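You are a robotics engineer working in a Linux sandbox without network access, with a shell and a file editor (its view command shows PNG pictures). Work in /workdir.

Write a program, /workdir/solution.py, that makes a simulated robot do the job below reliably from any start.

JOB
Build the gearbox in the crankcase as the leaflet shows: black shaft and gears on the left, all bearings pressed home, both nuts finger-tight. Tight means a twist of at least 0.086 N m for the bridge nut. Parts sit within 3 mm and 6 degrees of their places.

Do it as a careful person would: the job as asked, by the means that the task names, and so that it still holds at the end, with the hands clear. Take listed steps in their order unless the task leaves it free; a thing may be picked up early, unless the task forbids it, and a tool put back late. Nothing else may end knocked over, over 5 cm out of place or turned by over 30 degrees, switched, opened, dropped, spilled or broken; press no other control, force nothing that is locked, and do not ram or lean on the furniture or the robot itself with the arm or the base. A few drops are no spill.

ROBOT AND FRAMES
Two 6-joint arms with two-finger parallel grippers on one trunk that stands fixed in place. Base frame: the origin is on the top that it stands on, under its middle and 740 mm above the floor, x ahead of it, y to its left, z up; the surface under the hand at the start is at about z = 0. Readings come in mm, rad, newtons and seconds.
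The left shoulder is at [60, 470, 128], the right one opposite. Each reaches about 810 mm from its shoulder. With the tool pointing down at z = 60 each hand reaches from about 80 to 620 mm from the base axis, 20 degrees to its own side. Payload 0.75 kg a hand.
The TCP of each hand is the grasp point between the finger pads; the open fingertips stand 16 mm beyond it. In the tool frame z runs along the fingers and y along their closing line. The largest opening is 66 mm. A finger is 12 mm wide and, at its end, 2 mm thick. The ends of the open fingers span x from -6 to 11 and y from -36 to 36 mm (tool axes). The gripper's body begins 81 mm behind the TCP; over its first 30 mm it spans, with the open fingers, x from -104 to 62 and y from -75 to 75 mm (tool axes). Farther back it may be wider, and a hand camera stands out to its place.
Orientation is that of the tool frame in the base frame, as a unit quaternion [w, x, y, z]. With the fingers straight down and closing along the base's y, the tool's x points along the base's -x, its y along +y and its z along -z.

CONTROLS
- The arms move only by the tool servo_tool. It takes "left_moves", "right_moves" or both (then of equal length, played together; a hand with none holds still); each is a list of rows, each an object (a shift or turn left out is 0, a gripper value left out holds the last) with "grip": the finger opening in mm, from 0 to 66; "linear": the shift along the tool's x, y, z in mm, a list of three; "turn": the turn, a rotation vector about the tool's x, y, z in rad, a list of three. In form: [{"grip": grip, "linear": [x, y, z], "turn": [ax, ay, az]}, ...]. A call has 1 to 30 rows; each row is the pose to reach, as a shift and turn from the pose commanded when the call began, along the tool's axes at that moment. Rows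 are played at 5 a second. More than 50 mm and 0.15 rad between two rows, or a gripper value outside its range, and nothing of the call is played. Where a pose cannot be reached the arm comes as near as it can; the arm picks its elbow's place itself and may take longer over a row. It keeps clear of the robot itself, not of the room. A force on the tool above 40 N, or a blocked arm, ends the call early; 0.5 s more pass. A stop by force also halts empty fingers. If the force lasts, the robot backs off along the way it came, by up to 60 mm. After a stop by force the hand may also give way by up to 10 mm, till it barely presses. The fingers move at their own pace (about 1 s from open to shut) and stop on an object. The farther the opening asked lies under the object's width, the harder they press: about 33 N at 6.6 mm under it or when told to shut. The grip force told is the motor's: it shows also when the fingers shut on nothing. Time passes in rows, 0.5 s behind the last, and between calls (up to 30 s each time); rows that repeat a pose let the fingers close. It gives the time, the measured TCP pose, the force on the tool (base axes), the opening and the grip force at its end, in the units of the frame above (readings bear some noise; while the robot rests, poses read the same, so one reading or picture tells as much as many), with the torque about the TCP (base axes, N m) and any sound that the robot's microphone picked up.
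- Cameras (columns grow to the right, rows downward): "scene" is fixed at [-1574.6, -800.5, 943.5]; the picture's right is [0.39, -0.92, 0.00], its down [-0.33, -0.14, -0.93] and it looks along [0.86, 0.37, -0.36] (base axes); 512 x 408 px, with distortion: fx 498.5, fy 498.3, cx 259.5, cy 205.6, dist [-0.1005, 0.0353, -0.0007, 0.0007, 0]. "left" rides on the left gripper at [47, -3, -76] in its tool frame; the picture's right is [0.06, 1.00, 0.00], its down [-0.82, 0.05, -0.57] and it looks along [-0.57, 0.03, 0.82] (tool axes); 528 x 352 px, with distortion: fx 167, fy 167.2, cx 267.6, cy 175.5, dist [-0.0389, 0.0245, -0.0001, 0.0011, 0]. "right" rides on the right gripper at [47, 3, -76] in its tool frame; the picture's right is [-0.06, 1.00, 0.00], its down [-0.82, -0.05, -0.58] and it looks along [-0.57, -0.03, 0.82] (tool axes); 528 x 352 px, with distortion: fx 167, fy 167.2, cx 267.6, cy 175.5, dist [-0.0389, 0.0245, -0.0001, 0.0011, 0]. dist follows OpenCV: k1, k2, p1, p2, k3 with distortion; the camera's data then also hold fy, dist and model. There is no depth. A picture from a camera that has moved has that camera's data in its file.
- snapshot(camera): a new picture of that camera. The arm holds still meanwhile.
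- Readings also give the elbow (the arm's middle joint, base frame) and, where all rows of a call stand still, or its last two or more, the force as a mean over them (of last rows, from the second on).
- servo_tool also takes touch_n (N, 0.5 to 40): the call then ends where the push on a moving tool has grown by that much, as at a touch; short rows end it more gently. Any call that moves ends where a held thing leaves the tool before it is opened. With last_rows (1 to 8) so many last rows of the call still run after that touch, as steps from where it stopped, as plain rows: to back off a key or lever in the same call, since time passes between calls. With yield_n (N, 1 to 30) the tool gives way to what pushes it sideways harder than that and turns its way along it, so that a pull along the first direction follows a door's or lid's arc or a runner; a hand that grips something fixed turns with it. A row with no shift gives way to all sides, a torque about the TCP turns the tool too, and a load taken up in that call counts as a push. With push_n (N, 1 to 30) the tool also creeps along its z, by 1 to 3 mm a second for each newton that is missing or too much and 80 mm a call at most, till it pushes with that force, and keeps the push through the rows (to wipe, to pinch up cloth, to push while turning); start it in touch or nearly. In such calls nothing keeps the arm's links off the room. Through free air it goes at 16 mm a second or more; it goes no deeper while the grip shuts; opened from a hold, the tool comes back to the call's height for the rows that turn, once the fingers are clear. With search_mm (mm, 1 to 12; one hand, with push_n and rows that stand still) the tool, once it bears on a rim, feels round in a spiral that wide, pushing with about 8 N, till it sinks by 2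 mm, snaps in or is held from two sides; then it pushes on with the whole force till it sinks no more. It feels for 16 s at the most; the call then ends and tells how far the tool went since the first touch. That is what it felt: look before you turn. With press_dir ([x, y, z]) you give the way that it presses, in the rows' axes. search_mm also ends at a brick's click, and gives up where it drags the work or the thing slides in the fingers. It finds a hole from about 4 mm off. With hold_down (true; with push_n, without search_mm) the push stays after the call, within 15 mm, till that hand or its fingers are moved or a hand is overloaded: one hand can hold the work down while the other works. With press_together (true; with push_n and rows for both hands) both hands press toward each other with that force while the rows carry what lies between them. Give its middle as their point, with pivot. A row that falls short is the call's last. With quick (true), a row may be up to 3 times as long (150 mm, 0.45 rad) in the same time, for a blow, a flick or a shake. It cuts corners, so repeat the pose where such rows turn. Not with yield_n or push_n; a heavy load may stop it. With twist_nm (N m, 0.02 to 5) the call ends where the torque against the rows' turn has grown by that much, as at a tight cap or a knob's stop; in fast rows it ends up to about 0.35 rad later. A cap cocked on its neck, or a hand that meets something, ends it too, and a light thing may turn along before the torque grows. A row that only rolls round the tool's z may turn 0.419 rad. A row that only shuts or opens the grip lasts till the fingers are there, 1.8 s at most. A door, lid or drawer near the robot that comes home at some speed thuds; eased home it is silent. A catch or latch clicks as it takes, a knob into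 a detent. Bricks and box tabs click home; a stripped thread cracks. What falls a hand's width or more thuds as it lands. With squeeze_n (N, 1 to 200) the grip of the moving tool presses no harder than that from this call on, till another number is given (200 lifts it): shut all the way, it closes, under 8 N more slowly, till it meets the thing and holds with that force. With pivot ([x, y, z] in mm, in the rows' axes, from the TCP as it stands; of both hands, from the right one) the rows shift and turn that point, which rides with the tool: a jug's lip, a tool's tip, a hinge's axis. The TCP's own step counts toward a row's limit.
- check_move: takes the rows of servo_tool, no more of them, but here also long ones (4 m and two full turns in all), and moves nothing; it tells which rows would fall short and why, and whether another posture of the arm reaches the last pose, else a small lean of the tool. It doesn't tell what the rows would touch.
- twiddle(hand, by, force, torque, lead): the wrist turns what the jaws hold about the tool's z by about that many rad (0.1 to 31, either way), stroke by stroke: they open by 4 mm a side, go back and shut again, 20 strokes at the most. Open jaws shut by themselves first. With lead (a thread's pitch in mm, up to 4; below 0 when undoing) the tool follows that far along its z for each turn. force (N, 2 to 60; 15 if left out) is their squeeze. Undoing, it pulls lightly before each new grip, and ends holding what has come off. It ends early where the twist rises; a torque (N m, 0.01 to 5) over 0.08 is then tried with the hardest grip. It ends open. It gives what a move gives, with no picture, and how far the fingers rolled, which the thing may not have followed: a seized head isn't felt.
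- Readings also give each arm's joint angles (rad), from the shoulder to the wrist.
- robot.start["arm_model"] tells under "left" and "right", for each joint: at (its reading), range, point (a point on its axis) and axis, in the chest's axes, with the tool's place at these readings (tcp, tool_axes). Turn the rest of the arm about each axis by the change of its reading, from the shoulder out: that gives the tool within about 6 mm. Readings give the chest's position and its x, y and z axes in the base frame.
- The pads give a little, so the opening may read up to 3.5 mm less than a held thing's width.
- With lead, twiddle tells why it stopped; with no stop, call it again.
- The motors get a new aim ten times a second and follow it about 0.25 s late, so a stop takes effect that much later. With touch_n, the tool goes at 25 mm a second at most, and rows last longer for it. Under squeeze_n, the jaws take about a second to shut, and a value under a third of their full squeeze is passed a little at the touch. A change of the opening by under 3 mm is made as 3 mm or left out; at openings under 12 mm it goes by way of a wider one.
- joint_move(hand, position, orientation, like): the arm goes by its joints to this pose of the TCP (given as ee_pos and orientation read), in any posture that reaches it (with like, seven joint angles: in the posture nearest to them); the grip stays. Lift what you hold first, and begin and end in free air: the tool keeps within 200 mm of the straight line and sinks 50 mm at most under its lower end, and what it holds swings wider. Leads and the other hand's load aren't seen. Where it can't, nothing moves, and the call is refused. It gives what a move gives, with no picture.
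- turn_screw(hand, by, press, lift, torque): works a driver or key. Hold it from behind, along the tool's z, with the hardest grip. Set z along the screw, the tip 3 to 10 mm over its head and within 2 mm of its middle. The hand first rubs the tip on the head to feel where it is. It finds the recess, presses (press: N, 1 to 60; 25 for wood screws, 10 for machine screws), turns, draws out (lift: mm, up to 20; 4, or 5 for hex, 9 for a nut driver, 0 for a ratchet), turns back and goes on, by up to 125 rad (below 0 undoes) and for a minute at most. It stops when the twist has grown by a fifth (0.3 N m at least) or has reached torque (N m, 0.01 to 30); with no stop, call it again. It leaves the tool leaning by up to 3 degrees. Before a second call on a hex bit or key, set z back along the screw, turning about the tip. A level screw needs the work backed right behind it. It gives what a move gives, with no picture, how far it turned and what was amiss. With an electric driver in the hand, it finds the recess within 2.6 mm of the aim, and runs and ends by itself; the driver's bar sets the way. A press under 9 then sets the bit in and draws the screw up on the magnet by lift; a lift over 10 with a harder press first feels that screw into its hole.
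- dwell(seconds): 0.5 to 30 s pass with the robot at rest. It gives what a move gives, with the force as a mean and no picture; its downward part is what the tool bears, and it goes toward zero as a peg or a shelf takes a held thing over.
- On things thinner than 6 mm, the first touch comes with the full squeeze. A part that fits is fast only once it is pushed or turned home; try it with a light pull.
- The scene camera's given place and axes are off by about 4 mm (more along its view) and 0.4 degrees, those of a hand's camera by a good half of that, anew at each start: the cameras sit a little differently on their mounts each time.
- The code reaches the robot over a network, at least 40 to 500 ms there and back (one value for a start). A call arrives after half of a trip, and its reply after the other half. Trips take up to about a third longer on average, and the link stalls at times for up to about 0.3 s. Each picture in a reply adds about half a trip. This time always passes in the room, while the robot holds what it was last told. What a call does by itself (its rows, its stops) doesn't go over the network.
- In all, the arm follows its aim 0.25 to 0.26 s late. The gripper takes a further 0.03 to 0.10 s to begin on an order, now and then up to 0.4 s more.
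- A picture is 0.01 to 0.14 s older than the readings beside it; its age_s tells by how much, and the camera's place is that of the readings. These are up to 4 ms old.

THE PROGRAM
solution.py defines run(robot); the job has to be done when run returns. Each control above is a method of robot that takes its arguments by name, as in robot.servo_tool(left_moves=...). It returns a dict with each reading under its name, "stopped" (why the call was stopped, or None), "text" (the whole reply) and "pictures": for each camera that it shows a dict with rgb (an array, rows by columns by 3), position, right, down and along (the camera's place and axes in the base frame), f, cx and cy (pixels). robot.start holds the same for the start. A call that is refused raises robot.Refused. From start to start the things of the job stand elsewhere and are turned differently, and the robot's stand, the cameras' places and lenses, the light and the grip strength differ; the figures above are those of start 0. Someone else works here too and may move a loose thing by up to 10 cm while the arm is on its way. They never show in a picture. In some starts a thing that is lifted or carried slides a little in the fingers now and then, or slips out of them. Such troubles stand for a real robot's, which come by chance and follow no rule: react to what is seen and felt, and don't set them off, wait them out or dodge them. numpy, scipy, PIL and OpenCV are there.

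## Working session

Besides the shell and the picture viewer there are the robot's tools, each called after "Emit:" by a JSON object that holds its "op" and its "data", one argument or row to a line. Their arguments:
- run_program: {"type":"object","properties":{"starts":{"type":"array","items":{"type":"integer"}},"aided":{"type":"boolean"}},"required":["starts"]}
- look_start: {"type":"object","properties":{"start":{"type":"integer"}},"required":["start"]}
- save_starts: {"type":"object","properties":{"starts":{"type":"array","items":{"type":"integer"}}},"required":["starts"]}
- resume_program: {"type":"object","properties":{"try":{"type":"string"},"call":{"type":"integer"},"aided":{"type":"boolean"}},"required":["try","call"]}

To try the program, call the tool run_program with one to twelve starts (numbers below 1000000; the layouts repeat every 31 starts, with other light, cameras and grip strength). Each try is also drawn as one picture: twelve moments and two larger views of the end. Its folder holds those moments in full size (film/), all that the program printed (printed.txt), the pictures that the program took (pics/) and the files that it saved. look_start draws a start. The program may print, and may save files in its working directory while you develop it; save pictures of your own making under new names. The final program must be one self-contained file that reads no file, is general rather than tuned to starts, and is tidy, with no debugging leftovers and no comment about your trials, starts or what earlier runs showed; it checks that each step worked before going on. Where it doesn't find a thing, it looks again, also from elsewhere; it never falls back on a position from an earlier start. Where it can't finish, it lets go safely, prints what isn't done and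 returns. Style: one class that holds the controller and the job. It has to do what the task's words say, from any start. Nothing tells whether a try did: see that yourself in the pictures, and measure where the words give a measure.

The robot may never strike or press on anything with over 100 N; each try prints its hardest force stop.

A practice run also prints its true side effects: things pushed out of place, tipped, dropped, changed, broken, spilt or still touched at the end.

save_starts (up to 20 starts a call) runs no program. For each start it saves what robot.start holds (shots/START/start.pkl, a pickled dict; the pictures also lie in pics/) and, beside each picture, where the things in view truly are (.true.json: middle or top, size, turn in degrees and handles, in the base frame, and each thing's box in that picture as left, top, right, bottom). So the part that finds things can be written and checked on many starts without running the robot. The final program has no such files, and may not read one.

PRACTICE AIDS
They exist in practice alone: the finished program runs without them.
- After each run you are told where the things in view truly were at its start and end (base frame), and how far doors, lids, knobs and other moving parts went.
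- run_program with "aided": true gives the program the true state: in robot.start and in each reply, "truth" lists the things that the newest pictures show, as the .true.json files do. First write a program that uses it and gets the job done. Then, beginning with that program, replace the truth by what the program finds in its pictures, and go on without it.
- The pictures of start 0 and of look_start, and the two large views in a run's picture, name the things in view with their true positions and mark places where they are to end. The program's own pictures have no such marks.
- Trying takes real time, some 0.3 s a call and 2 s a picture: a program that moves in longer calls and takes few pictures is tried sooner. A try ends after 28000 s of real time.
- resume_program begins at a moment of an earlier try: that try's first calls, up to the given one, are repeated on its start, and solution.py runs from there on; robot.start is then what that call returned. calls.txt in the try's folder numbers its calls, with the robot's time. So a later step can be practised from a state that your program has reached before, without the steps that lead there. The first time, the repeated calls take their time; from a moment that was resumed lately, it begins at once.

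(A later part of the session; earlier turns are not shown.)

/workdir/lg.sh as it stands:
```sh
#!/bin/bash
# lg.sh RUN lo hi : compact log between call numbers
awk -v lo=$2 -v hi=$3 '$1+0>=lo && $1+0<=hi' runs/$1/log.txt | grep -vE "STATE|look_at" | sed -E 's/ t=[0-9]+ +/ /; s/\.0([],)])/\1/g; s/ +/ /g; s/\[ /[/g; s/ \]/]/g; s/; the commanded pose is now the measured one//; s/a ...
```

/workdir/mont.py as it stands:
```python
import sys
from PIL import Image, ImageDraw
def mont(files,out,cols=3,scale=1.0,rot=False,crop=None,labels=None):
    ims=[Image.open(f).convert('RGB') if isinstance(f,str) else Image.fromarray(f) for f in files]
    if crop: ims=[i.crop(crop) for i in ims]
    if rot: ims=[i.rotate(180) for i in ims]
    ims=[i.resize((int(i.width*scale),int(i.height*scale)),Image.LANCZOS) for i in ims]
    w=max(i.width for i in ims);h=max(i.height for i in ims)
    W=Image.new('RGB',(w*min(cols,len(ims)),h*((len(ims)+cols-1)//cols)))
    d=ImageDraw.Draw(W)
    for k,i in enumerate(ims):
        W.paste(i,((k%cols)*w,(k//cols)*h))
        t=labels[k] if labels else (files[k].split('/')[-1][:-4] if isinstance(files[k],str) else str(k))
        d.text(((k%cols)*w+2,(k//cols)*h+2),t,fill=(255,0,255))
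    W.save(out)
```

Emit:
{"op": "run_program", "data": {
  "starts": [31,33,34,35,36,38,41,43,45,46,47,50],
  "aided": true
}}

```text
start 31: the program ran to its end; ended at 862 s after 437 calls; force stops 0; side effects: none; picture: runs/050_start31/film.png
truly, at the start (base frame, mm): main shaft middle [478.0, 319.0, 11.0], turned -140.0 degrees; output shaft middle [383.0, 286.0, 56.0], turned -110.0 degrees; white ringed silver gear middle [237.0, -201.0, 6.0], turned -66.0 degrees; red ringed black gear middle [101.0, 276.0, 6.0], turned -24.0 degrees; red ringed silver gear middle [332.0, -123.0, 6.0], turned 61.0 degrees; yellow ringed black gear middle [173.0, 338.0, 6.0], turned -66.0 degrees; yellow ringed silver gear middle [109.0, -86.0, 6.0], turned 36.0 degrees; blue ringed black gear middle [180.0, 157.0, 6.0], turned -98.0 degrees; blue ringed silver gear middle [131.0, -212.0, 6.0], turned 152.0 degrees; brass spacer middle [114.0, 170.0, 4.0], turned 153.0 degrees; brass spacer middle [445.0, 445.0, 4.0], turned 50.0 degrees; bearing bridge middle [453.0, -185.0, 5.0], turned -56.0 degrees; large bearing middle [315.0, 194.0, 5.0], turned -180.0 degrees; large bearing middle [302.0, 271.0, 5.0], turned -106.0 degrees; small bearing middle [243.0, 305.0, 4.0], turned 94.0 degrees; bridge nut middle [332.0, -279.0, 5.0], turned -106.0 degrees
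truly, at the end (base frame, mm): main shaft middle [276.0, 70.0, 73.0], turned -131.0 degrees; output shaft middle [276.0, 29.0, 80.0], turned -137.0 degrees; white ringed silver gear middle [276.0, 29.0, 49.0], turned -28.0 degrees; red ringed silver gear middle [276.0, 30.0, 61.0], turned 62.0 degrees; yellow ringed black gear middle [276.0, 70.0, 73.0], turned -66.0 degrees; yellow ringed silver gear middle [276.0, 29.0, 73.0], turned 52.0 degrees; blue ringed black gear middle [180.0, 157.0, 6.0], turned -98.0 degrees; blue ringed silver gear middle [242.0, -22.0, 36.0], turned 167.0 degrees; brass spacer middle [114.0, 170.0, 4.0], turned 153.0 degrees; bearing bridge middle [453.0, -185.0, 5.0], turned -56.0 degrees; front sprocket middle [220.0, -433.0, 6.0], turned -29.0 degrees; large bearing middle [276.0, 71.0, 35.0], turned 45.0 degrees; small bearing middle [243.0, 305.0, 4.0], turned 94.0 degrees; bridge nut middle [332.0, -279.0, 5.0], turned -106.0 degrees; small bearing middle [321.0, 361.0, 4.0], turned -20.0 degrees; bridge nut middle [220.0, -355.0, 5.0], turned 71.0 degrees
Trouble: the blue silver gear slipped in the fingers.
L('  strays',n,name,point,half,'cpu %.0f'%(time.process_time()-t),' ; '.join('%.2f %s'%(sc,fdesc('',f)) for sc,f in r[:3]),'TRUE',truth(s,name)); return r
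                                                                                                 ~~~~~^^^^^^
  File "/workdir/dev.py", line 11, in fdesc
    def fdesc(name,f): return '%s %s tilt %.0f yaw %.0f'%(name,middle(PARTS[name],f).round(1),np.degrees(np.arccos(min(1,f[2,2]))),np.degrees(np.arctan2(f[1,2],f[0,2]) if lies(f) else heading(f)))
                                                                      ~~~~~^^^^^^
KeyError: ''

start 33: the program ran to its end; ended at 785 s after 481 calls; force stops 0; side effects: none; picture: runs/050_start33/film.png
truly, at the start (base frame, mm): main shaft middle [565.0, 411.0, 42.0], turned -143.0 degrees; output shaft middle [412.0, 331.0, 56.0], turned -88.0 degrees; white ringed silver gear middle [234.0, -130.0, 6.0], turned -73.0 degrees; red ringed black gear middle [171.0, 328.0, 6.0], turned 68.0 degrees; red ringed silver gear middle [335.0, -2.0, 6.0], turned -151.0 degrees; yellow ringed black gear middle [112.0, 337.0, 6.0], turned 1.0 degrees; yellow ringed silver gear middle [128.0, -18.0, 6.0], turned 145.0 degrees; blue ringed black gear middle [178.0, 167.0, 6.0], turned -73.0 degrees; blue ringed silver gear middle [255.0, -239.0, 6.0], turned -49.0 degrees; brass spacer middle [412.0, 465.0, 4.0], turned 101.0 degrees; brass spacer middle [361.0, 470.0, 4.0], turned 2.0 degrees; bearing bridge middle [441.0, -205.0, 5.0], turned 39.0 degrees; front sprocket middle [144.0, -260.0, 6.0], turned 107.0 degrees; large bearing middle [253.0, 312.0, 5.0], turned 114.0 degrees; large bearing middle [332.0, 329.0, 5.0], turned -164.0 degrees; small bearing middle [317.0, 417.0, 4.0], turned -158.0 degrees
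truly, at the end (base frame, mm): main shaft middle [232.0, 124.0, 41.0], turned -2.0 degrees; output shaft middle [276.0, 130.0, 80.0], turned -118.0 degrees; white ringed silver gear middle [276.0, 130.0, 49.0], turned -60.0 degrees; red ringed black gear middle [277.0, 176.0, 46.0], turned -6.0 degrees; red ringed silver gear middle [276.0, 130.0, 61.0], turned 167.0 degrees; yellow ringed black gear middle [112.0, 337.0, 6.0], turned 1.0 degrees; yellow ringed silver gear middle [128.0, -18.0, 6.0], turned 145.0 degrees; blue ringed black gear middle [178.0, 167.0, 6.0], turned -73.0 degrees; blue ringed silver gear middle [255.0, -239.0, 6.0], turned -49.0 degrees; brass spacer middle [412.0, 465.0, 4.0], turned 101.0 degrees; bearing bridge middle [441.0, -205.0, 5.0], turned 39.0 degrees; front sprocket middle [144.0, -260.0, 6.0], turned 107.0 degrees; large bearing middle [276.0, 171.0, 35.0], turned 7.0 degrees; bridge nut middle [328.0, -180.0, 5.0], turned 19.0 degrees; bridge nut middle [337.0, -345.0, 5.0], turned 28.0 degrees; leaflet middle [561.0, 151.0, 133.0], turned -87.0 degrees
Trouble: the main shaft does not go in.
Trouble: the red silver gear slipped in the fingers.
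Trouble: the red black gear does not show in its place.
L('  strays',n,name,point,half,'cpu %.0f'%(time.process_time()-t),' ; '.join('%.2f %s'%(sc,fdesc('',f)) for sc,f in r[:3]),'TRUE',truth(s,name)); return r
                                                                                                 ~~~~~^^^^^^
  File "/workdir/dev.py", line 11, in fdesc
    def fdesc(name,f): return '%s %s tilt %.0f yaw %.0f'%(name,middle(PARTS[name],f).round(1),np.degrees(np.arccos(min(1,f[2,2]))),np.degrees(np.arctan2(f[1,2],f[0,2]) if lies(f) else heading(f)))
                                                                      ~~~~~^^^^^^
KeyError: ''

start 34: the program ran to its end; ended at 349 s after 137 calls; force stops 0; side effects: none; picture: runs/050_start34/film.png
truly, at the start (base frame, mm): main shaft middle [464.0, 393.0, 42.0], turned -98.0 degrees; output shaft middle [403.0, 274.0, 56.0], turned -94.0 degrees; white ringed silver gear middle [224.0, -123.0, 6.0], turned -91.0 degrees; red ringed black gear middle [196.0, 369.0, 6.0], turned 77.0 degrees; red ringed silver gear middle [282.0, -13.0, 6.0], turned -23.0 degrees; yellow ringed black gear middle [267.0, 516.0, 6.0], turned -18.0 degrees; yellow ringed silver gear middle [107.0, 12.0, 6.0], turned -33.0 degrees; blue ringed black gear middle [223.0, 300.0, 6.0], turned -108.0 degrees; blue ringed silver gear middle [209.0, -231.0, 6.0], turned -103.0 degrees; brass spacer middle [182.0, 427.0, 4.0], turned 9.0 degrees; brass spacer middle [472.0, 437.0, 4.0], turned 19.0 degrees; bearing bridge middle [425.0, -109.0, 5.0], turned -93.0 degrees; front sprocket middle [335.0, -106.0, 6.0], turned 88.0 degrees; large bearing middle [298.0, 299.0, 5.0], turned 152.0 degrees; large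 bearing middle [322.0, 425.0, 5.0], turned 115.0 degrees; small bearing middle [380.0, 419.0, 4.0], turned -9.0 degrees
truly, at the end (base frame, mm): main shaft middle [464.0, 393.0, 42.0], turned -98.0 degrees; output shaft middle [403.0, 274.0, 56.0], turned -94.0 degrees; white ringed silver gear middle [224.0, -123.0, 6.0], turned -91.0 degrees; red ringed black gear middle [196.0, 369.0, 6.0], turned 77.0 degrees; red ringed silver gear middle [282.0, -13.0, 6.0], turned -23.0 degrees; yellow ringed black gear middle [267.0, 516.0, 6.0], turned -18.0 degrees; yellow ringed silver gear middle [107.0, 12.0, 6.0], turned -33.0 degrees; blue ringed black gear middle [223.0, 300.0, 6.0], turned -108.0 degrees; blue ringed silver gear middle [209.0, -231.0, 6.0], turned -103.0 degrees; brass spacer middle [182.0, 427.0, 4.0], turned 9.0 degrees; brass spacer middle [472.0, 437.0, 4.0], turned 19.0 degrees; bearing bridge middle [425.0, -109.0, 5.0], turned -93.0 degrees; front sprocket middle [335.0, -106.0, 6.0], turned 88.0 degrees; large bearing middle [298.0, 299.0, 5.0], turned 152.0 degrees; large bearing middle [288.0, 146.0, 43.0], turned 68.0 degrees; small bearing middle [380.0, 419.0, 4.0], turned -9.0 degrees
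Trouble: the large bearing slipped in the fingers.
L('  strays',n,name,point,half,'cpu %.0f'%(time.process_time()-t),' ; '.join('%.2f %s'%(sc,fdesc('',f)) for sc,f in r[:3]),'TRUE',truth(s,name)); return r
                                                                                                 ~~~~~^^^^^^
  File "/workdir/dev.py", line 11, in fdesc
    def fdesc(name,f): return '%s %s tilt %.0f yaw %.0f'%(name,middle(PARTS[name],f).round(1),np.degrees(np.arccos(min(1,f[2,2]))),np.degrees(np.arctan2(f[1,2],f[0,2]) if lies(f) else heading(f)))
                                                                      ~~~~~^^^^^^
KeyError: ''

start 35: the program ran to its end; ended at 696 s after 390 calls; force stops 0; side effects: none; picture: runs/050_start35/film.png
truly, at the start (base frame, mm): main shaft middle [342.0, 293.0, 17.0], turned -79.0 degrees; output shaft middle [434.0, 242.0, 56.0], turned -84.0 degrees; white ringed silver gear middle [138.0, -14.0, 6.0], turned -20.0 degrees; red ringed black gear middle [150.0, 351.0, 6.0], turned 170.0 degrees; red ringed silver gear middle [425.0, -40.0, 6.0], turned -31.0 degrees; yellow ringed black gear middle [197.0, 580.0, 6.0], turned 93.0 degrees; yellow ringed silver gear middle [338.0, -6.0, 6.0], turned -87.0 degrees; blue ringed black gear middle [85.0, 265.0, 6.0], turned -136.0 degrees; blue ringed silver gear middle [224.0, -66.0, 6.0], turned -77.0 degrees; brass spacer middle [336.0, 641.0, 4.0], turned -102.0 degrees; brass spacer middle [517.0, 514.0, 4.0], turned 38.0 degrees; bearing bridge middle [503.0, -238.0, 5.0], turned 119.0 degrees; front sprocket middle [145.0, 91.0, 6.0], turned -103.0 degrees; large bearing middle [316.0, 294.0, 5.0], turned -122.0 degrees; large bearing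 middle [292.0, 360.0, 5.0], turned 144.0 degrees; small bearing middle [290.0, 431.0, 4.0], turned 55.0 degrees
truly, at the end (base frame, mm): main shaft middle [276.0, 171.0, 73.0], turned -50.0 degrees; output shaft middle [276.0, 129.0, 80.0], turned -174.0 degrees; white ringed silver gear middle [276.0, 129.0, 49.0], turned -32.0 degrees; red ringed black gear middle [240.0, 218.0, 36.0], turned -11.0 degrees; red ringed silver gear middle [276.0, 129.0, 61.0], turned -30.0 degrees; yellow ringed silver gear middle [338.0, -6.0, 6.0], turned -87.0 degrees; blue ringed black gear middle [85.0, 265.0, 6.0], turned -136.0 degrees; blue ringed silver gear middle [224.0, -66.0, 6.0], turned -77.0 degrees; brass spacer middle [517.0, 514.0, 4.0], turned 38.0 degrees; bearing bridge middle [503.0, -238.0, 5.0], turned 119.0 degrees; front sprocket middle [145.0, 91.0, 6.0], turned -103.0 degrees; large bearing middle [276.0, 171.0, 35.0], turned -135.0 degrees; bridge nut middle [278.0, -156.0, 5.0], turned 166.0 degrees; bridge nut middle [331.0, -251.0, 5.0], turned -87.0 degrees; shaft board middle [430.0, 278.0, 8.0], turned -85.0 degrees; leaflet middle [598.0, 147.0, 133.0], turned -86.0 degrees
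Trouble: the large bearing slipped in the fingers.
Trouble: the red black gear slipped in the fingers.
L('  strays',n,name,point,half,'cpu %.0f'%(time.process_time()-t),' ; '.join('%.2f %s'%(sc,fdesc('',f)) for sc,f in r[:3]),'TRUE',truth(s,name)); return r
                                                                                                 ~~~~~^^^^^^
  File "/workdir/dev.py", line 11, in fdesc
    def fdesc(name,f): return '%s %s tilt %.0f yaw %.0f'%(name,middle(PARTS[name],f).round(1),np.degrees(np.arccos(min(1,f[2,2]))),np.degrees(np.arctan2(f[1,2],f[0,2]) if lies(f) else heading(f)))
                                                                      ~~~~~^^^^^^
KeyError: ''

start 36: the program ran to its end; ended at 500 s after 229 calls; force stops 0; side effects: none; picture: runs/050_start36/film.png
truly, at the start (base frame, mm): main shaft middle [384.0, 158.0, 42.0], turned 69.0 degrees; output shaft middle [456.0, 80.0, 56.0], turned -87.0 degrees; white ringed silver gear middle [205.0, -308.0, 6.0], turned 95.0 degrees; red ringed black gear middle [138.0, 224.0, 6.0], turned 93.0 degrees; red ringed silver gear middle [396.0, -57.0, 6.0], turned -143.0 degrees; yellow ringed black gear middle [207.0, 370.0, 6.0], turned 73.0 degrees; yellow ringed silver gear middle [176.0, -193.0, 6.0], turned 164.0 degrees; blue ringed black gear middle [104.0, 91.0, 6.0], turned -149.0 degrees; blue ringed silver gear middle [41.0, -175.0, 6.0], turned -56.0 degrees; brass spacer middle [243.0, 497.0, 4.0], turned 29.0 degrees; brass spacer middle [399.0, 212.0, 4.0], turned 97.0 degrees; bearing bridge middle [441.0, -299.0, 5.0], turned 91.0 degrees; front sprocket middle [323.0, -447.0, 6.0], turned -155.0 degrees; large bearing middle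 [209.0, 146.0, 5.0], turned -86.0 degrees; large bearing middle [271.0, 192.0, 5.0], turned -66.0 degrees; small bearing middle [397.0, 285.0, 4.0], turned -125.0 degrees
truly, at the end (base frame, mm): main shaft middle [266.0, 52.0, 42.0], turned 110.0 degrees; output shaft middle [276.0, -20.0, 80.0], turned -88.0 degrees; white ringed silver gear middle [205.0, -308.0, 6.0], turned 95.0 degrees; red ringed black gear middle [138.0, 224.0, 6.0], turned 93.0 degrees; red ringed silver gear middle [396.0, -57.0, 6.0], turned -143.0 degrees; yellow ringed black gear middle [207.0, 370.0, 6.0], turned 73.0 degrees; yellow ringed silver gear middle [176.0, -193.0, 6.0], turned 164.0 degrees; blue ringed black gear middle [104.0, 91.0, 6.0], turned -149.0 degrees; blue ringed silver gear middle [41.0, -175.0, 6.0], turned -56.0 degrees; brass spacer middle [243.0, 497.0, 4.0], turned 29.0 degrees; brass spacer middle [399.0, 212.0, 4.0], turned 97.0 degrees; bearing bridge middle [441.0, -299.0, 5.0], turned 91.0 degrees; front sprocket middle [323.0, -447.0, 6.0], turned -155.0 degrees; large bearing middle [276.0, 21.0, 35.0], turned -56.0 degrees; large bearing middle [276.0, -21.0, 35.0], turned -64.0 degrees; small bearing middle [397.0, 285.0, 4.0], turned -125.0 degrees
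Trouble: the main shaft slipped in the fingers.
L('  strays',n,name,point,half,'cpu %.0f'%(time.process_time()-t),' ; '.join('%.2f %s'%(sc,fdesc('',f)) for sc,f in r[:3]),'TRUE',truth(s,name)); return r
                                                                                                 ~~~~~^^^^^^
  File "/workdir/dev.py", line 11, in fdesc
    def fdesc(name,f): return '%s %s tilt %.0f yaw %.0f'%(name,middle(PARTS[name],f).round(1),np.degrees(np.arccos(min(1,f[2,2]))),np.degrees(np.arctan2(f[1,2],f[0,2]) if lies(f) else heading(f)))
                                                                      ~~~~~^^^^^^
KeyError: ''

start 38: the program ran to its end; ended at 637 s after 344 calls; force stops 0; side effects: none; picture: runs/050_start38/film.png
truly, at the start (base frame, mm): main shaft middle [427.0, 387.0, 49.0], turned -109.0 degrees; output shaft middle [405.0, 320.0, 56.0], turned -109.0 degrees; white ringed silver gear middle [255.0, -113.0, 6.0], turned -100.0 degrees; red ringed black gear middle [235.0, 356.0, 6.0], turned 57.0 degrees; red ringed silver gear middle [439.0, 14.0, 6.0], turned 131.0 degrees; yellow ringed black gear middle [251.0, 546.0, 6.0], turned 176.0 degrees; yellow ringed silver gear middle [212.0, -13.0, 6.0], turned -67.0 degrees; blue ringed black gear middle [121.0, 296.0, 6.0], turned -53.0 degrees; blue ringed silver gear middle [167.0, -174.0, 6.0], turned -172.0 degrees; brass spacer middle [477.0, 503.0, 4.0], turned 61.0 degrees; bearing bridge middle [220.0, -355.0, 5.0], turned -176.0 degrees; front sprocket middle [541.0, -181.0, 6.0], turned -100.0 degrees; large bearing middle [308.0, 330.0, 5.0], turned -32.0 degrees; large bearing middle [265.0, 419.0, 5.0], turned -112.0 degrees; small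 bearing middle [321.0, 455.0, 4.0], turned 3.0 degrees; bridge nut middle [372.0, -176.0, 5.0], turned 149.0 degrees
truly, at the end (base frame, mm): main shaft middle [276.0, 170.0, 73.0], turned 174.0 degrees; output shaft middle [276.0, 130.0, 80.0], turned -166.0 degrees; white ringed silver gear middle [276.0, 130.0, 49.0], turned 92.0 degrees; red ringed black gear middle [277.0, 194.0, 47.0], turned -1.0 degrees; red ringed silver gear middle [276.0, 130.0, 61.0], turned 116.0 degrees; yellow ringed silver gear middle [212.0, -13.0, 6.0], turned -67.0 degrees; blue ringed black gear middle [121.0, 296.0, 6.0], turned -53.0 degrees; blue ringed silver gear middle [167.0, -174.0, 6.0], turned -172.0 degrees; brass spacer middle [435.0, 252.0, 4.0], turned 10.0 degrees; brass spacer middle [477.0, 503.0, 4.0], turned 61.0 degrees; bearing bridge middle [220.0, -355.0, 5.0], turned -176.0 degrees; front sprocket middle [541.0, -181.0, 6.0], turned -100.0 degrees; large bearing middle [276.0, 171.0, 35.0], turned -106.0 degrees; bridge nut middle [372.0, -176.0, 5.0], turned 149.0 degrees; bridge nut middle [309.0, -247.0, 5.0], turned -117.0 degrees; shaft board middle [416.0, 356.0, 8.0], turned -109.0 degrees
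Trouble: the white gear slipped in the fingers.
Trouble: the red black gear slipped in the fingers.
L('  strays',n,name,point,half,'cpu %.0f'%(time.process_time()-t),' ; '.join('%.2f %s'%(sc,fdesc('',f)) for sc,f in r[:3]),'TRUE',truth(s,name)); return r
                                                                                                 ~~~~~^^^^^^
  File "/workdir/dev.py", line 11, in fdesc
    def fdesc(name,f): return '%s %s tilt %.0f yaw %.0f'%(name,middle(PARTS[name],f).round(1),np.degrees(np.arccos(min(1,f[2,2]))),np.degrees(np.arctan2(f[1,2],f[0,2]) if lies(f) else heading(f)))
                                                                      ~~~~~^^^^^^
KeyError: ''

start 41: the program ran to its end; ended at 770 s after 459 calls; force stops 0; side effects: none; picture: runs/050_start41/film.png
truly, at the start (base frame, mm): main shaft middle [354.0, 311.0, 42.0], turned 119.0 degrees; output shaft middle [412.0, 221.0, 56.0], turned -92.0 degrees; white ringed silver gear middle [219.0, -167.0, 6.0], turned -88.0 degrees; red ringed black gear middle [204.0, 312.0, 6.0], turned 91.0 degrees; red ringed silver gear middle [401.0, -78.0, 6.0], turned -102.0 degrees; yellow ringed black gear middle [131.0, 308.0, 6.0], turned 60.0 degrees; yellow ringed silver gear middle [86.0, -167.0, 6.0], turned -108.0 degrees; blue ringed black gear middle [135.0, 206.0, 6.0], turned -47.0 degrees; blue ringed silver gear middle [147.0, -255.0, 6.0], turned -17.0 degrees; brass spacer middle [420.0, 367.0, 4.0], turned 89.0 degrees; brass spacer middle [208.0, 503.0, 4.0], turned 165.0 degrees; bearing bridge middle [541.0, -202.0, 5.0], turned 165.0 degrees; front sprocket middle [368.0, -415.0, 6.0], turned -142.0 degrees; large bearing middle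 [345.0, 212.0, 5.0], turned -71.0 degrees; large bearing middle [256.0, 221.0, 5.0], turned 83.0 degrees; small bearing middle [292.0, 371.0, 4.0], turned -73.0 degrees
truly, at the end (base frame, mm): main shaft middle [276.0, 71.0, 73.0], turned 46.0 degrees; output shaft middle [276.0, 30.0, 80.0], turned -120.0 degrees; white ringed silver gear middle [276.0, 30.0, 49.0], turned -81.0 degrees; red ringed silver gear middle [276.0, 29.0, 61.0], turned -43.0 degrees; yellow ringed black gear middle [276.0, 71.0, 73.0], turned 31.0 degrees; yellow ringed silver gear middle [276.0, 30.0, 73.0], turned -152.0 degrees; blue ringed black gear middle [276.0, 71.0, 85.0], turned -61.0 degrees; blue ringed silver gear middle [276.0, 29.0, 85.0], turned -60.0 degrees; brass spacer middle [360.0, 55.0, 40.0], turned -157.0 degrees; brass spacer middle [208.0, 503.0, 4.0], turned 165.0 degrees; bearing bridge middle [541.0, -202.0, 5.0], turned 165.0 degrees; front sprocket middle [368.0, -415.0, 6.0], turned -142.0 degrees; large bearing middle [276.0, 71.0, 35.0], turned -100.0 degrees; small bearing middle [292.0, 371.0, 4.0], turned -73.0 degrees; bridge nut middle [337.0, -208.0, 5.0], turned -117.0 degrees; small bearing middle [384.0, 414.0, 4.0], turned -160.0 degrees
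Trouble: the spacer slipped in the fingers.
L('  strays',n,name,point,half,'cpu %.0f'%(time.process_time()-t),' ; '.join('%.2f %s'%(sc,fdesc('',f)) for sc,f in r[:3]),'TRUE',truth(s,name)); return r
                                                                                                 ~~~~~^^^^^^
  File "/workdir/dev.py", line 11, in fdesc
    def fdesc(name,f): return '%s %s tilt %.0f yaw %.0f'%(name,middle(PARTS[name],f).round(1),np.degrees(np.arccos(min(1,f[2,2]))),np.degrees(np.arctan2(f[1,2],f[0,2]) if lies(f) else heading(f)))
                                                                      ~~~~~^^^^^^
KeyError: ''

start 43: the program ran to its end; ended at 681 s after 378 calls; force stops 0; side effects: none; picture: runs/050_start43/film.png
truly, at the start (base frame, mm): main shaft middle [513.0, 306.0, 42.0], turned -141.0 degrees; output shaft middle [379.0, 249.0, 56.0], turned -93.0 degrees; white ringed silver gear middle [204.0, -146.0, 6.0], turned 151.0 degrees; red ringed black gear middle [204.0, 357.0, 6.0], turned 21.0 degrees; red ringed silver gear middle [401.0, -109.0, 6.0], turned -96.0 degrees; yellow ringed black gear middle [268.0, 461.0, 6.0], turned 2.0 degrees; yellow ringed silver gear middle [304.0, -113.0, 6.0], turned 101.0 degrees; blue ringed black gear middle [73.0, 187.0, 6.0], turned 50.0 degrees; blue ringed silver gear middle [174.0, -254.0, 6.0], turned 150.0 degrees; brass spacer middle [144.0, 249.0, 4.0], turned -50.0 degrees; bearing bridge middle [507.0, -243.0, 5.0], turned -1.0 degrees; front sprocket middle [375.0, -354.0, 6.0], turned 71.0 degrees; large bearing middle [227.0, 270.0, 5.0], turned -117.0 degrees; large bearing middle [315.0, 349.0, 5.0], turned -116.0 degrees; small bearing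 middle [421.0, 432.0, 4.0], turned -115.0 degrees; bridge nut middle [291.0, -240.0, 5.0], turned -179.0 degrees
truly, at the end (base frame, mm): main shaft middle [276.0, 121.0, 73.0], turned 157.0 degrees; output shaft middle [276.0, 80.0, 80.0], turned -78.0 degrees; white ringed silver gear middle [276.0, 79.0, 49.0], turned 166.0 degrees; red ringed black gear middle [276.0, 120.0, 61.0], turned 6.0 degrees; red ringed silver gear middle [276.0, 79.0, 61.0], turned -24.0 degrees; yellow ringed black gear middle [318.0, 161.0, 36.0], turned -7.0 degrees; yellow ringed silver gear middle [276.0, 79.0, 73.0], turned 135.0 degrees; blue ringed black gear middle [73.0, 187.0, 6.0], turned 50.0 degrees; blue ringed silver gear middle [174.0, -254.0, 6.0], turned 150.0 degrees; brass spacer middle [144.0, 249.0, 4.0], turned -50.0 degrees; bearing bridge middle [507.0, -243.0, 5.0], turned -1.0 degrees; front sprocket middle [375.0, -354.0, 6.0], turned 71.0 degrees; large bearing middle [276.0, 121.0, 35.0], turned 141.0 degrees; small bearing middle [421.0, 432.0, 4.0], turned -115.0 degrees; bridge nut middle [291.0, -240.0, 5.0], turned -179.0 degrees; bridge nut middle [373.0, -273.0, 5.0], turned 127.0 degrees
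Trouble: the large bearing is not where it was.
Trouble: the yellow silver gear slipped in the fingers.
Trouble: the yellow silver gear has stuck on its way in.
Trouble: the yellow black gear slipped in the fingers.
L('  strays',n,name,point,half,'cpu %.0f'%(time.process_time()-t),' ; '.join('%.2f %s'%(sc,fdesc('',f)) for sc,f in r[:3]),'TRUE',truth(s,name)); return r
                                                                                                 ~~~~~^^^^^^
  File "/workdir/dev.py", line 11, in fdesc
    def fdesc(name,f): return '%s %s tilt %.0f yaw %.0f'%(name,middle(PARTS[name],f).round(1),np.degrees(np.arccos(min(1,f[2,2]))),np.degrees(np.arctan2(f[1,2],f[0,2]) if lies(f) else heading(f)))
                                                                      ~~~~~^^^^^^
KeyError: ''

start 45: the program ran to its end; ended at 1001 s after 604 calls; force stops 0; side effects: none; picture: runs/050_start45/film.png
truly, at the start (base frame, mm): main shaft middle [458.0, 136.0, 42.0], turned -152.0 degrees; output shaft middle [406.0, 35.0, 56.0], turned -90.0 degrees; white ringed silver gear middle [91.0, -311.0, 6.0], turned -103.0 degrees; red ringed black gear middle [244.0, 16.0, 6.0], turned -74.0 degrees; red ringed silver gear middle [297.0, -295.0, 6.0], turned 49.0 degrees; yellow ringed black gear middle [156.0, 198.0, 6.0], turned 27.0 degrees; yellow ringed silver gear middle [89.0, -182.0, 6.0], turned -163.0 degrees; blue ringed black gear middle [163.0, -2.0, 6.0], turned -61.0 degrees; blue ringed silver gear middle [190.0, -354.0, 6.0], turned 34.0 degrees; brass spacer middle [445.0, -29.0, 4.0], turned -43.0 degrees; bearing bridge middle [157.0, -640.0, 5.0], turned 161.0 degrees; front sprocket middle [407.0, -417.0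, 6.0], turned -122.0 degrees; large bearing middle [333.0, -19.0, 5.0], turned -83.0 degrees; large bearing middle [283.0, 83.0, 5.0], turned 22.0 degrees; small bearing middle [313.0, 141.0, 4.0], turned -81.0 degrees; bridge nut middle [385.0, -333.0, 5.0], turned 109.0 degrees
truly, at the end (base frame, mm): main shaft middle [276.0, -129.0, 73.0], turned 163.0 degrees; output shaft middle [276.0, -170.0, 80.0], turned -179.0 degrees; white ringed silver gear middle [276.0, -170.0, 49.0], turned -100.0 degrees; red ringed black gear middle [276.0, -129.0, 61.0], turned -65.0 degrees; red ringed silver gear middle [276.0, -171.0, 61.0], turned 19.0 degrees; yellow ringed black gear middle [276.0, -129.0, 73.0], turned -10.0 degrees; yellow ringed silver gear middle [276.0, -171.0, 73.0], turned 170.0 degrees; blue ringed black gear middle [276.0, -129.0, 85.0], turned -102.0 degrees; blue ringed silver gear middle [276.0, -171.0, 85.0], turned 80.0 degrees; brass spacer middle [276.0, -171.0, 95.0], turned -42.0 degrees; brass spacer middle [276.0, -129.0, 95.0], turned -34.0 degrees; bearing bridge middle [304.0, -229.0, 58.0], turned -105.0 degrees; large bearing middle [276.0, -129.0, 35.0], turned -82.0 degrees; small bearing middle [436.0, 196.0, 4.0], turned 170.0 degrees; leaflet middle [609.0, -185.0, 133.0], turned -89.0 degrees; shaft board middle [404.0, 68.0, 8.0], turned -91.0 degrees
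Trouble: the large bearing is not where it was.
Trouble: the blue black gear slipped in the fingers.
Trouble: the bridge slipped in the fingers.
L('  strays',n,name,point,half,'cpu %.0f'%(time.process_time()-t),' ; '.join('%.2f %s'%(sc,fdesc('',f)) for sc,f in r[:3]),'TRUE',truth(s,name)); return r
                                                                                                 ~~~~~^^^^^^
  File "/workdir/dev.py", line 11, in fdesc
    def fdesc(name,f): return '%s %s tilt %.0f yaw %.0f'%(name,middle(PARTS[name],f).round(1),np.degrees(np.arccos(min(1,f[2,2]))),np.degrees(np.arctan2(f[1,2],f[0,2]) if lies(f) else heading(f)))
                                                                      ~~~~~^^^^^^
KeyError: ''

start 46: the program ran to its end; ended at 1045 s after 507 calls; force stops 0; side effects: none; picture: runs/050_start46/film.png
truly, at the start (base frame, mm): main shaft middle [407.0, 408.0, 11.0], turned -155.0 degrees; output shaft middle [378.0, 238.0, 56.0], turned -84.0 degrees; white ringed silver gear middle [43.0, -104.0, 6.0], turned -114.0 degrees; red ringed black gear middle [166.0, 351.0, 6.0], turned -63.0 degrees; red ringed silver gear middle [264.0, -76.0, 6.0], turned -144.0 degrees; yellow ringed black gear middle [265.0, 470.0, 6.0], turned 80.0 degrees; yellow ringed silver gear middle [171.0, -73.0, 6.0], turned -47.0 degrees; blue ringed black gear middle [54.0, 222.0, 6.0], turned 52.0 degrees; blue ringed silver gear middle [19.0, -191.0, 6.0], turned -132.0 degrees; brass spacer middle [198.0, 538.0, 4.0], turned 110.0 degrees; brass spacer middle [462.0, 339.0, 4.0], turned -121.0 degrees; bearing bridge middle [313.0, -420.0, 5.0], turned -130.0 degrees; front sprocket middle [359.0, -133.0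, 6.0], turned -64.0 degrees; large bearing middle [229.0, 280.0, 5.0], turned -141.0 degrees; large bearing middle [164.0, 263.0, 5.0], turned -119.0 degrees; small bearing middle [191.0, 444.0, 4.0], turned 122.0 degrees
truly, at the end (base frame, mm): 
Trouble: the large bearing has stuck on its way in.
Trouble: the white gear slipped in the fingers.
Trouble: the yellow black gear slipped in the fingers.
L('  strays',n,name,point,half,'cpu %.0f'%(time.process_time()-t),' ; '.join('%.2f %s'%(sc,fdesc('',f)) for sc,f in r[:3]),'TRUE',truth(s,name)); return r
                                                                                                 ~~~~~^^^^^^
  File "/workdir/dev.py", line 11, in fdesc
    def fdesc(name,f): return '%s %s tilt %.0f yaw %.0f'%(name,middle(PARTS[name],f).round(1),np.degrees(np.arccos(min(1,f[2,2]))),np.degrees(np.arctan2(f[1,2],f[0,2]) if lies(f) else heading(f)))
                                                                      ~~~~~^^^^^^
KeyError: ''

start 47: the program ran to its end; ended at 458 s after 166 calls; force stops 0; side effects: none; picture: runs/050_start47/film.png
truly, at the start (base frame, mm): main shaft middle [403.0, 176.0, 42.0], turned -81.0 degrees; output shaft middle [467.0, 31.0, 56.0], turned -57.0 degrees; white ringed silver gear middle [25.0, -289.0, 6.0], turned 174.0 degrees; red ringed black gear middle [148.0, 150.0, 6.0], turned 39.0 degrees; red ringed silver gear middle [337.0, -253.0, 6.0], turned 100.0 degrees; yellow ringed black gear middle [150.0, 318.0, 6.0], turned 49.0 degrees; yellow ringed silver gear middle [153.0, -191.0, 6.0], turned 94.0 degrees; blue ringed black gear middle [86.0, 28.0, 6.0], turned 79.0 degrees; blue ringed silver gear middle [175.0, -331.0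, 6.0], turned -20.0 degrees; brass spacer middle [393.0, 277.0, 4.0], turned -162.0 degrees; brass spacer middle [186.0, 246.0, 4.0], turned -12.0 degrees; bearing bridge middle [544.0, -338.0, 5.0], turned 148.0 degrees; front sprocket middle [406.0, -170.0, 6.0], turned 84.0 degrees; large bearing middle [164.0, 69.0, 5.0], turned -142.0 degrees; large bearing middle [345.0, 202.0, 5.0], turned -149.0 degrees; small bearing middle [228.0, 140.0, 4.0], turned 37.0 degrees
truly, at the end (base frame, mm): 
Trouble: the large bearing slipped in the fingers.
L('  strays',n,name,point,half,'cpu %.0f'%(time.process_time()-t),' ; '.join('%.2f %s'%(sc,fdesc('',f)) for sc,f in r[:3]),'TRUE',truth(s,name)); return r
                                                                                                 ~~~~~^^^^^^
  File "/workdir/dev.py", line 11, in fdesc
    def fdesc(name,f): return '%s %s tilt %.0f yaw %.0f'%(name,middle(PARTS[name],f).round(1),np.degrees(np.arccos(min(1,f[2,2]))),np.degrees(np.arctan2(f[1,2],f[0,2]) if lies(f) else heading(f)))
                                                                      ~~~~~^^^^^^
KeyError: ''

start 50: the program ran to its end; ended at 316 s after 110 calls; force stops 0; side effects: none; picture: runs/050_start50/film.png
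truly, at the start (base frame, mm): main shaft middle [556.0, 163.0, 42.0], turned -100.0 degrees; output shaft middle [391.0, 178.0, 56.0], turned -93.0 degrees; white ringed silver gear middle [260.0, -236.0, 6.0], turned -115.0 degrees; red ringed black gear middle [262.0, 172.0, 6.0], turned -38.0 degrees; red ringed silver gear middle [388.0, -136.0, 6.0], turned 180.0 degrees; yellow ringed black gear middle [97.0, 232.0, 6.0], turned 38.0 degrees; yellow ringed silver gear middle [122.0, -128.0, 6.0], turned 100.0 degrees; blue ringed black gear middle [182.0, 29.0, 6.0], turned -115.0 degrees; blue ringed silver gear middle [296.0, -331.0, 6.0], turned 1.0 degrees; bearing bridge middle [475.0, -517.0, 5.0], turned 147.0 degrees; front sprocket middle [400.0, -274.0, 6.0], turned 104.0 degrees; large bearing middle [254.0, 112.0, 5.0], turned -169.0 degrees; small bearing middle [334.0, 166.0, 4.0], turned -66.0 degrees; small bearing middle [458.0, 312.0, 4.0], turned 156.0 degrees; bridge nut middle [299.0, -412.0, 5.0], turned -151.0 degrees; shaft board middle [393.0, 213.0, 8.0], turned -93.0 degrees
truly, at the end (base frame, mm): main shaft middle [556.0, 163.0, 42.0], turned -100.0 degrees; output shaft middle [391.0, 178.0, 56.0], turned -93.0 degrees; white ringed silver gear middle [260.0, -236.0, 6.0], turned -115.0 degrees; red ringed black gear middle [262.0, 172.0, 6.0], turned -38.0 degrees; red ringed silver gear middle [388.0, -136.0, 6.0], turned 180.0 degrees; yellow ringed black gear middle [97.0, 232.0, 6.0], turned 38.0 degrees; yellow ringed silver gear middle [122.0, -128.0, 6.0], turned 100.0 degrees; blue ringed black gear middle [182.0, 29.0, 6.0], turned -115.0 degrees; blue ringed silver gear middle [296.0, -331.0, 6.0], turned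 1.0 degrees; brass spacer middle [561.0, 267.0, 4.0], turned -158.0 degrees; bearing bridge middle [475.0, -517.0, 5.0], turned 147.0 degrees; front sprocket middle [400.0, -274.0, 6.0], turned 104.0 degrees; large bearing middle [254.0, 112.0, 5.0], turned -169.0 degrees; small bearing middle [334.0, 166.0, 4.0], turned -66.0 degrees; bridge nut middle [177.0, -404.0, 5.0], turned 133.0 degrees; small bearing middle [458.0, 312.0, 4.0], turned 156.0 degrees
L('  strays',n,name,point,half,'cpu %.0f'%(time.process_time()-t),' ; '.join('%.2f %s'%(sc,fdesc('',f)) for sc,f in r[:3]),'TRUE',truth(s,name)); return r
                                                                                                 ~~~~~^^^^^^
  File "/workdir/dev.py", line 11, in fdesc
    def fdesc(name,f): return '%s %s tilt %.0f yaw %.0f'%(name,middle(PARTS[name],f).round(1),np.degrees(np.arccos(min(1,f[2,2]))),np.degrees(np.arctan2(f[1,2],f[0,2]) if lies(f) else heading(f)))
                                                                      ~~~~~^^^^^^
KeyError: ''
```

```bash
cd /workdir; sed -i "s/fdesc('',f)) for sc/fdesc(name,f)[len(name):]) for sc/" dev.py; for s in 31 33 34 35 36 38 41 43 45 46 47 50; do echo "== $s"; grep -E "INJECTED|FAILURE|EXPLORED|STOPPED|scan" runs/050_start$s/log.txt | sed -E 's/ +/ /g; s/\.0([],)])/\1/g' | cut -c1-150; done
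```

```text
== 31
89 t=237 EXPLORED cpu 81 case [277. 51.7 0. ] missing []
400 t=777 INJECTED blue silver gear at [-16.5 -57.1 183.7]
400 t=777 FAILURE the blue silver gear slipped in the fingers [([242, -22, 36], 180, 167)]
417 t=810 scan blue silver gear 1
== 33
91 t=221 EXPLORED cpu 69 case [272.7 144.9 0. ] missing []
283 t=488 FAILURE the main shaft does not go in [([276, 176, 101], 5, 173)]
354 STOPPED servo_tool stopped in row 6 (left hand): the held thing left the tool; the commanded pose is now the measured one
354 t=584 FAILURE the red silver gear slipped in the fingers [([249, -114, 6], 180, 151)]
370 t=608 scan red silver gear 1
444 t=709 FAILURE the red black gear does not show in its place [([277, 176, 46], 0, -6)]
461 t=738 scan red black gear 1
== 34
91 t=226 EXPLORED cpu 71 case [279.9 148.4 0. ] missing []
101 t=277 INJECTED large bearing at [ 4.9 -22.6 91.7]
101 t=277 FAILURE the large bearing slipped in the fingers [([298, 299, 5], 0, 152), ([288, 146, 43], 0, 68)]
117 t=302 scan large bearing 1
== 35
89 t=218 EXPLORED cpu 85 case [274.8 153. 0. ] missing []
142 t=328 INJECTED large bearing at [ 33.4 114.2 170.6]
142 t=328 FAILURE the large bearing slipped in the fingers [([355, 488, 5], 0, -106), ([276, 129, 35], 0, 159)]
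158 t=352 scan large bearing 1
354 t=624 INJECTED red black gear at [-10.4 26.6 168.4]
354 t=624 FAILURE the red black gear slipped in the fingers [([240, 218, 36], 0, -11)]
370 t=649 scan red black gear 1
== 36
89 t=218 EXPLORED cpu 70 case [277. 1.8 0. ] missing []
190 t=405 INJECTED main shaft at [ 51.4 74.8 139.1]
190 t=405 FAILURE the main shaft slipped in the fingers [([266, 52, 42], 97, 110)]
206 t=431 scan main shaft 1
== 38
91 t=228 EXPLORED cpu 58 case [282.5 147.3 0. ] missing []
217 t=431 INJECTED white gear at [ -0.3 -85. 171. ]
217 t=431 FAILURE the white gear slipped in the fingers [([266, -117, 6], 180, 72)]
233 t=456 scan white gear 1
308 t=563 INJECTED red black gear at [ 8.3 52.4 183.8]
308 t=563 FAILURE the red black gear slipped in the fingers [([277, 194, 47], 60, -1)]
324 t=588 scan red black gear 1
== 41
89 t=214 EXPLORED cpu 68 case [276. 53.4 0. ] missing []
423 t=699 INJECTED spacer at [ 4.5 -28.8 178.4]
423 t=699 FAILURE the spacer slipped in the fingers [([360, 55, 40], 6, -157), ([208, 503, 4], 0, 165)]
439 t=724 scan spacer 1
== 43
89 t=217 EXPLORED cpu 68 case [274.2 98.8 0. ] missing []
92 t=255 FAILURE the large bearing is not where it was [([227, 270, 5], 0, -117), ([249, 405, 5], 0, -114)]
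92 t=255 scan large bearing 1
300 t=550 INJECTED yellow silver gear at [ 5.6 -14.7 167.4]
300 t=550 FAILURE the yellow silver gear slipped in the fingers [([275, 81, 101], 13, 99)]
306 t=558 FAILURE the yellow silver gear has stuck on its way in [([275, 81, 101], 13, 99)]
342 t=609 INJECTED yellow black gear at [ 3.2 21.1 182.9]
342 t=609 FAILURE the yellow black gear slipped in the fingers [([318, 161, 36], 180, -7)]
358 t=634 scan yellow black gear 1
== 45
93 t=223 EXPLORED cpu 69 case [ 278.3 -150. 0. ] missing []
95 t=256 FAILURE the large bearing is not where it was [([333, -19, 5], 0, -83), ([302, 29, 5], 0, 13)]
95 t=256 scan large bearing 1
439 STOPPED servo_tool stopped in row 6 (right hand): the held thing left the tool; the commanded pose is now the measured one
439 t=736 INJECTED blue black gear at [-55.6 87.5 171.5]
439 t=736 FAILURE the blue black gear slipped in the fingers [([173, 0, 6], 0, -51)]
455 t=759 scan blue black gear 1
569 t=933 INJECTED bridge at [ 30.7 -31.2 161. ]
569 t=933 FAILURE the bridge slipped in the fingers [([304, -229, 58], 49, -105)]
585 t=957 scan bridge 1
== 46
91 t=256 EXPLORED cpu 85 case [225.5 97.5 0. ] missing ['blue silver gear']
107 t=318 scan blue silver gear 0
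107 t=318 scan blue silver gear 27
169 t=430 FAILURE the large bearing has stuck on its way in [([226, 79, 35], 0, -128), ([226, 120, 38], 6, -75)]
304 t=661 INJECTED white gear at [ -1.3 -41.1 194.3]
304 t=661 FAILURE the white gear slipped in the fingers [([326, 40, 9], 8, -36)]
321 t=696 scan white gear 1
471 t=960 INJECTED yellow black gear at [ -2.1 17.7 155.2]
471 t=960 FAILURE the yellow black gear slipped in the fingers [([265, 470, 43], 1, 80)]
487 t=990 scan yellow black gear 1
== 47
89 t=255 EXPLORED cpu 70 case [276.7 -48.9 0. ] missing []
130 t=369 INJECTED large bearing at [-16.4 41.6 170.7]
130 t=369 FAILURE the large bearing slipped in the fingers [([276, -71, 35], 0, 98), ([345, 203, 36], 0, -149)]
147 t=406 scan large bearing 1
== 50
89 t=215 EXPLORED cpu 84 case [278. -52.4 0. ] missing ['nut', 'main shaft']
89 t=215 scan main shaft 2
```

```bash
cd /workdir; grep -n "main shaft" runs/050_start33/log.txt | head -3; ./lg.sh 050_start33 150 340 190 | cut -c1-190
```

```text
16:     main shaft [567.  400.7  41.5] tilt 0 yaw 0
25:91 STATE ('clear_fallen', 'main shaft', 21) t=221
26:91 t=221 BEGIN clear_fallen main shaft 21
150 push left 35 snapped True at 15
152 inspect (([-0.3, -0. , -0.3]), 'tilt 1')
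152 OK fit large bearing 21 cpu 1 [([276, 171, 35], 0, 7), ([276, 129, 35], 0, -180)]
152 BEGIN fit output shaft -21
152 take left output shaft [412.6 323.7 56.] tilt 0 yaw -0 grip yaw -0.79 lean 0.15
162 width 16.0
164 held [-0.7 0.3 -0.] [0.2 -0.2 -0.] mid [-1.2 -19.9 106.4] [([275, 130, 106], 1, -119)]
172 sink to 0.6 of 0.5 [0.8 -0.9 2.5] [0.2 -0.4]
177 inspect (([0., 0., -0.]), 'tilt 0')
180 inspect (([-0. , 0. , -0.3]), 'tilt 1')
180 OK fit output shaft -21 cpu 2 [([276, 129, 80], 0, -119)]
180 BEGIN fit main shaft 21
180 take left main shaft [567. 400.7 41.5] tilt 0 yaw 0 grip yaw -0.79 lean 0.60
191 width 16.0
194 held [3.2 -0.6 4.2] [-1. -1.1 0.6] mid [3.4 23.2 95.4] [([279, 174, 95], 2, 173)]
200 sink to 9.7 of 0.5 [-0.9 1.6 9.9] [0.9 -3.2]
202 held [0. -0. 0.] [-0. 0.1 0.] mid [-1.5 21.6 91.3] [([274, 173, 91], 3, 173)]
207 sink to 9.6 of 0.5 [-1.6 3.3 9.1] [1.6 -2.]
209 held [0.1 -0.1 0.1] [-0.1 0.1 0.1] mid [0.2 21.6 94.5] [([276, 174, 94], 4, 173)]
215 sink to 9.2 of 0.5 [-1. 1.7 9.] [-0.1 -2.2]
217 held [-0.1 -0.1 0.1] [-0.2 1.8 0.1] mid [-1.6 21.4 92.6] [([274, 173, 92], 5, 173)]
222 sink to 9.7 of 0.5 [-2.9 2.4 9.3] [1.2 -1.9]
224 held [-0. -0. -0.] [-0. 0.1 0.] mid [0.2 22.5 91.1] [([276, 174, 91], 4, 173)]
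229 sink to 9.3 of 0.5 [-2.6 1.7 9.5] [-0.3 -1.4]
231 held [0. -0. 0.] [-0. 0.1 0.] mid [-0.9 22.4 93.3] [([274, 174, 93], 5, 173)]
236 sink to 9.0 of 0.5 [-0.6 0.8 7.7] [1. -2.2]
238 held [0. 0. 0.] [0. 0.1 -0.] mid [-1.1 20.3 94.5] [([274, 172, 94], 5, 173)]
245 sink to 7.7 of 0.5 [-0.1 -1.5 6.5] [0.5 -2.1]
247 held [0.1 0. 0.1] [0. 0.1 -0.] mid [-1.5 19.1 93.2] [([274, 170, 93], 5, 173)]
252 sink to 9.4 of 0.5 [-0.7 0.2 8.4] [0.6 -2.4]
254 held [-0. 0. 0.] [0. 0.1 -0.] mid [0.1 24.9 91.8] [([275, 176, 92], 5, 173)]
259 sink to 9.2 of 0.5 [1. 0.9 6.8] [0.4 -1.1]
261 held [-0. -0. 0.] [-0. 0.1 0.] mid [-0.2 20.7 92.4] [([275, 172, 93], 5, 173)]
266 sink to 8.8 of 0.5 [1.1 0.5 8.1] [1.2 -2.2]
268 held [-0.5 0.3 0.5] [0.4 1.4 -0.3] mid [-2.4 22.7 93.4] [([273, 174, 93], 5, 173)]
273 sink to 9.3 of 0.5 [1.5 -1. 8.5] [0.7 -2.2]
275 held [-0.1 -0. -0.] [-0. 0. 0.] mid [-3.6 19.3 91.6] [([272, 171, 92], 5, 173)]
280 sink to 9.0 of 0.5 [1.1 1.3 8.7] [1.5 -2.2]
282 held [-0.1 -0. -0.] [-0.1 0.1 0.] mid [0.5 22.7 93.7] [([276, 174, 94], 5, 173)]
283 FAILURE the main shaft does not go in [([276, 176, 101], 5, 173)]
293 sink to -18.5 of -39.0 [0.8 -0.5 -2.9] [0.5 -0.6]
295 BEGIN fit main shaft 21
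298 inspect None
301 inspect (([0. , 0. , -0.6]), 'tilt 0')
304 inspect None
307 inspect None
311 inspect (([-0. , -0. , -0.2]), 'tilt 0')
311 OK fit main shaft 21 cpu 1 [([273, 154, 75], 26, 175)]
311 BEGIN fit white gear -21
311 take left white gear [226. -134.1 6.] tilt 0 yaw -0 grip yaw -1.31 lean 0.45
319 width 60.4
321 held [-1.2 -0. -0.1] [0.4 -0.2 -0.2] mid [-1.5 -20.4 150.6] [([275, 129, 151], 1, -59)]
326 sink to 70.6 of 0.5 [-1. -2.5 5.1] [0.1 -2.]
328 held [-0.1 0. -0.1] [-0.1 1.9 0.1] mid [-2.5 -19.4 120.1] [([274, 130, 120], 3, -59)]
```

```bash
cd /workdir; cat vw.py; ls runs/050_start33/views | tr '\n' ' '
```

```text
import pickle,glob,numpy as np,cv2
from gearbox import *
from mont import mont
np.set_printoptions(linewidth=200,suppress=True,precision=2)
def getv(f):
    d=pickle.load(open(f,'rb')); v=Record(**d); v.img=v.rgb; v.rgb=v.rgb.astype(np.float32); v.colours=against_bench(v.rgb); v.clear=clear_of_fingers(v)
    if 'screens' not in d: v.screens=np.array([solid(pose(600*Z),50,600)]+([] if v.case is None else [solid(v.case@pose((0,s,t)),r,t) for s in(STUD_Y,-STUD_Y) for r,t in((10,100),(4,124))]))
    return v
def views(run,lo=0,hi=9999): return [getv(f) for f in sorted(glob.glob(f'/workdir/runs/{run}/views/*.pkl')) if lo<=int(f[-8:-4])<=hi]
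def show(vs,cols=3,scale=1,crop=None,out='/workdir/v/a.png'): mont([v.img for v in vs],out,cols=cols,scale=scale,rot=True,crop=crop,labels=[str(v.n) for v in vs])
if __name__=='__main__':
    import sys
    a=sys.argv; vs=views(a[1],int(a[2]),int(a[3])); mode=a[4] if len(a)>4 else ''
    if mode=='z': show(vs,cols=4,scale=1.9,crop=(165,60,365,250))
    elif mode=='s': show(vs,cols=4,scale=.72)
    else: show(vs)
    print([v.n for v in vs])
def fixed(v,spread=(1,1,1,.003,.003,.003)):
    rays=track_bolt_holes(v,v.case,4)
    if len(rays)>=2: v.camera,miss=refine_camera(v,np.array(list(rays.values())),bolt_holes(v.case)[list(rays)],list(spread))
    return len(rays)
def overlay(v,pts,S=4,half=45,gamma=.7,centre=None,others=()):
    px=project(v,pts); c=np.rint((px.min(0)+px.max(0))/2 if centre is None else centre).astype(int)
    M=np.float32([[S,0,(half-c[0])*S],[0,S,(half-c[1])*S]])
    im=cv2.warpAffine((255*(v.rgb/255)**gamma).astype(np.uint8),M,(2*half*S,2*half*S),flags=cv2.INTER_CUBIC)
    for P,col in [(pts,(255,0,255))]+list(others):
        for p in (project(v,P)-c+half)*S: cv2.circle(im,tuple(int(x) for x in np.rint(p)),1,col,-1)
    im=np.ascontiguousarray(im[::-1,::-1]); cv2.putText(im,str(v.n),(3,14),0,.5,(255,0,255)); return im
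def sheet(ims,cols=4,out='/workdir/v/a.png'):
    ims=list(ims); ims+=[np.zeros_like(ims[0])]*(-len(ims)%cols)
    cv2.imwrite(out,np.vstack([np.hstack(ims[i:i+cols]) for i in range(0,len(ims),cols)])[...,::-1])
0004.pkl 0006.pkl 0008.pkl 0010.pkl 0012.pkl 0014.pkl 0016.pkl 0019.pkl 0022.pkl 0024.pkl 0026.pkl 0028.pkl 0030.pkl 0032.pkl 0034.pkl 0036.pkl 0038.pkl 0041.pkl 0043.pkl 0045.pkl 0047.pkl 0050.pkl 0052.pkl 0054.pkl 0056.pkl 0058.pkl 0060.pkl 0063.pkl 0066.pkl 0068.pkl 0070.pkl 0072.pkl 0074.pkl 0076.pkl 0078.pkl 0080.pkl 0082.pkl 0085.pkl 0087.pkl 0089.pkl 0091.pkl 0094.pkl 0102.pkl 0109.pkl 0112.pkl 0114.pkl 0121.pkl 0124.pkl 0132.pkl 0139.pkl 0142.pkl 0144.pkl 0152.pkl 0154.pkl 0164.pkl 0176.pkl 0177.pkl 0179.pkl 0180.pkl 0183.pkl 0194.pkl 0202.pkl 0209.pkl 0217.pkl 0224.pkl 0231.pkl 0238.pkl 0247.pkl 0254.pkl 0261.pkl 0268.pkl 0275.pkl 0282.pkl 0297.pkl 0298.pkl 0300.pkl 0301.pkl 0303.pkl 0304.pkl 0306.pkl 0307.pkl 0310.pkl 0311.pkl 0313.pkl 0321.pkl 0328.pkl 0343.pkl 0346.pkl 0348.pkl 0356.pkl 0357.pkl 0359.pkl 0360.pkl 0362.pkl 0363.pkl 0365.pkl 0366.pkl 0369.pkl 0370.pkl 0373.pkl 0375.pkl 0382.pkl 0398.pkl 0401.pkl 0403.pkl 0410.pkl 0425.pkl 0428.pkl 0430.pkl 0431.pkl 0433.pkl 0434.pkl 0436.pkl 0437.pkl 0439.pkl 0440.pkl 0443.pkl 0444.pkl 0447.pkl 0448.pkl 0450.pkl 0451.pkl 0453.pkl 0454.pkl 0456.pkl 0457.pkl 0460.pkl 0461.pkl 0464.pkl 0466.pkl 0469.pkl 0472.pkl 0474.pkl 0476.pkl 0478.pkl 0481.pkl 
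```

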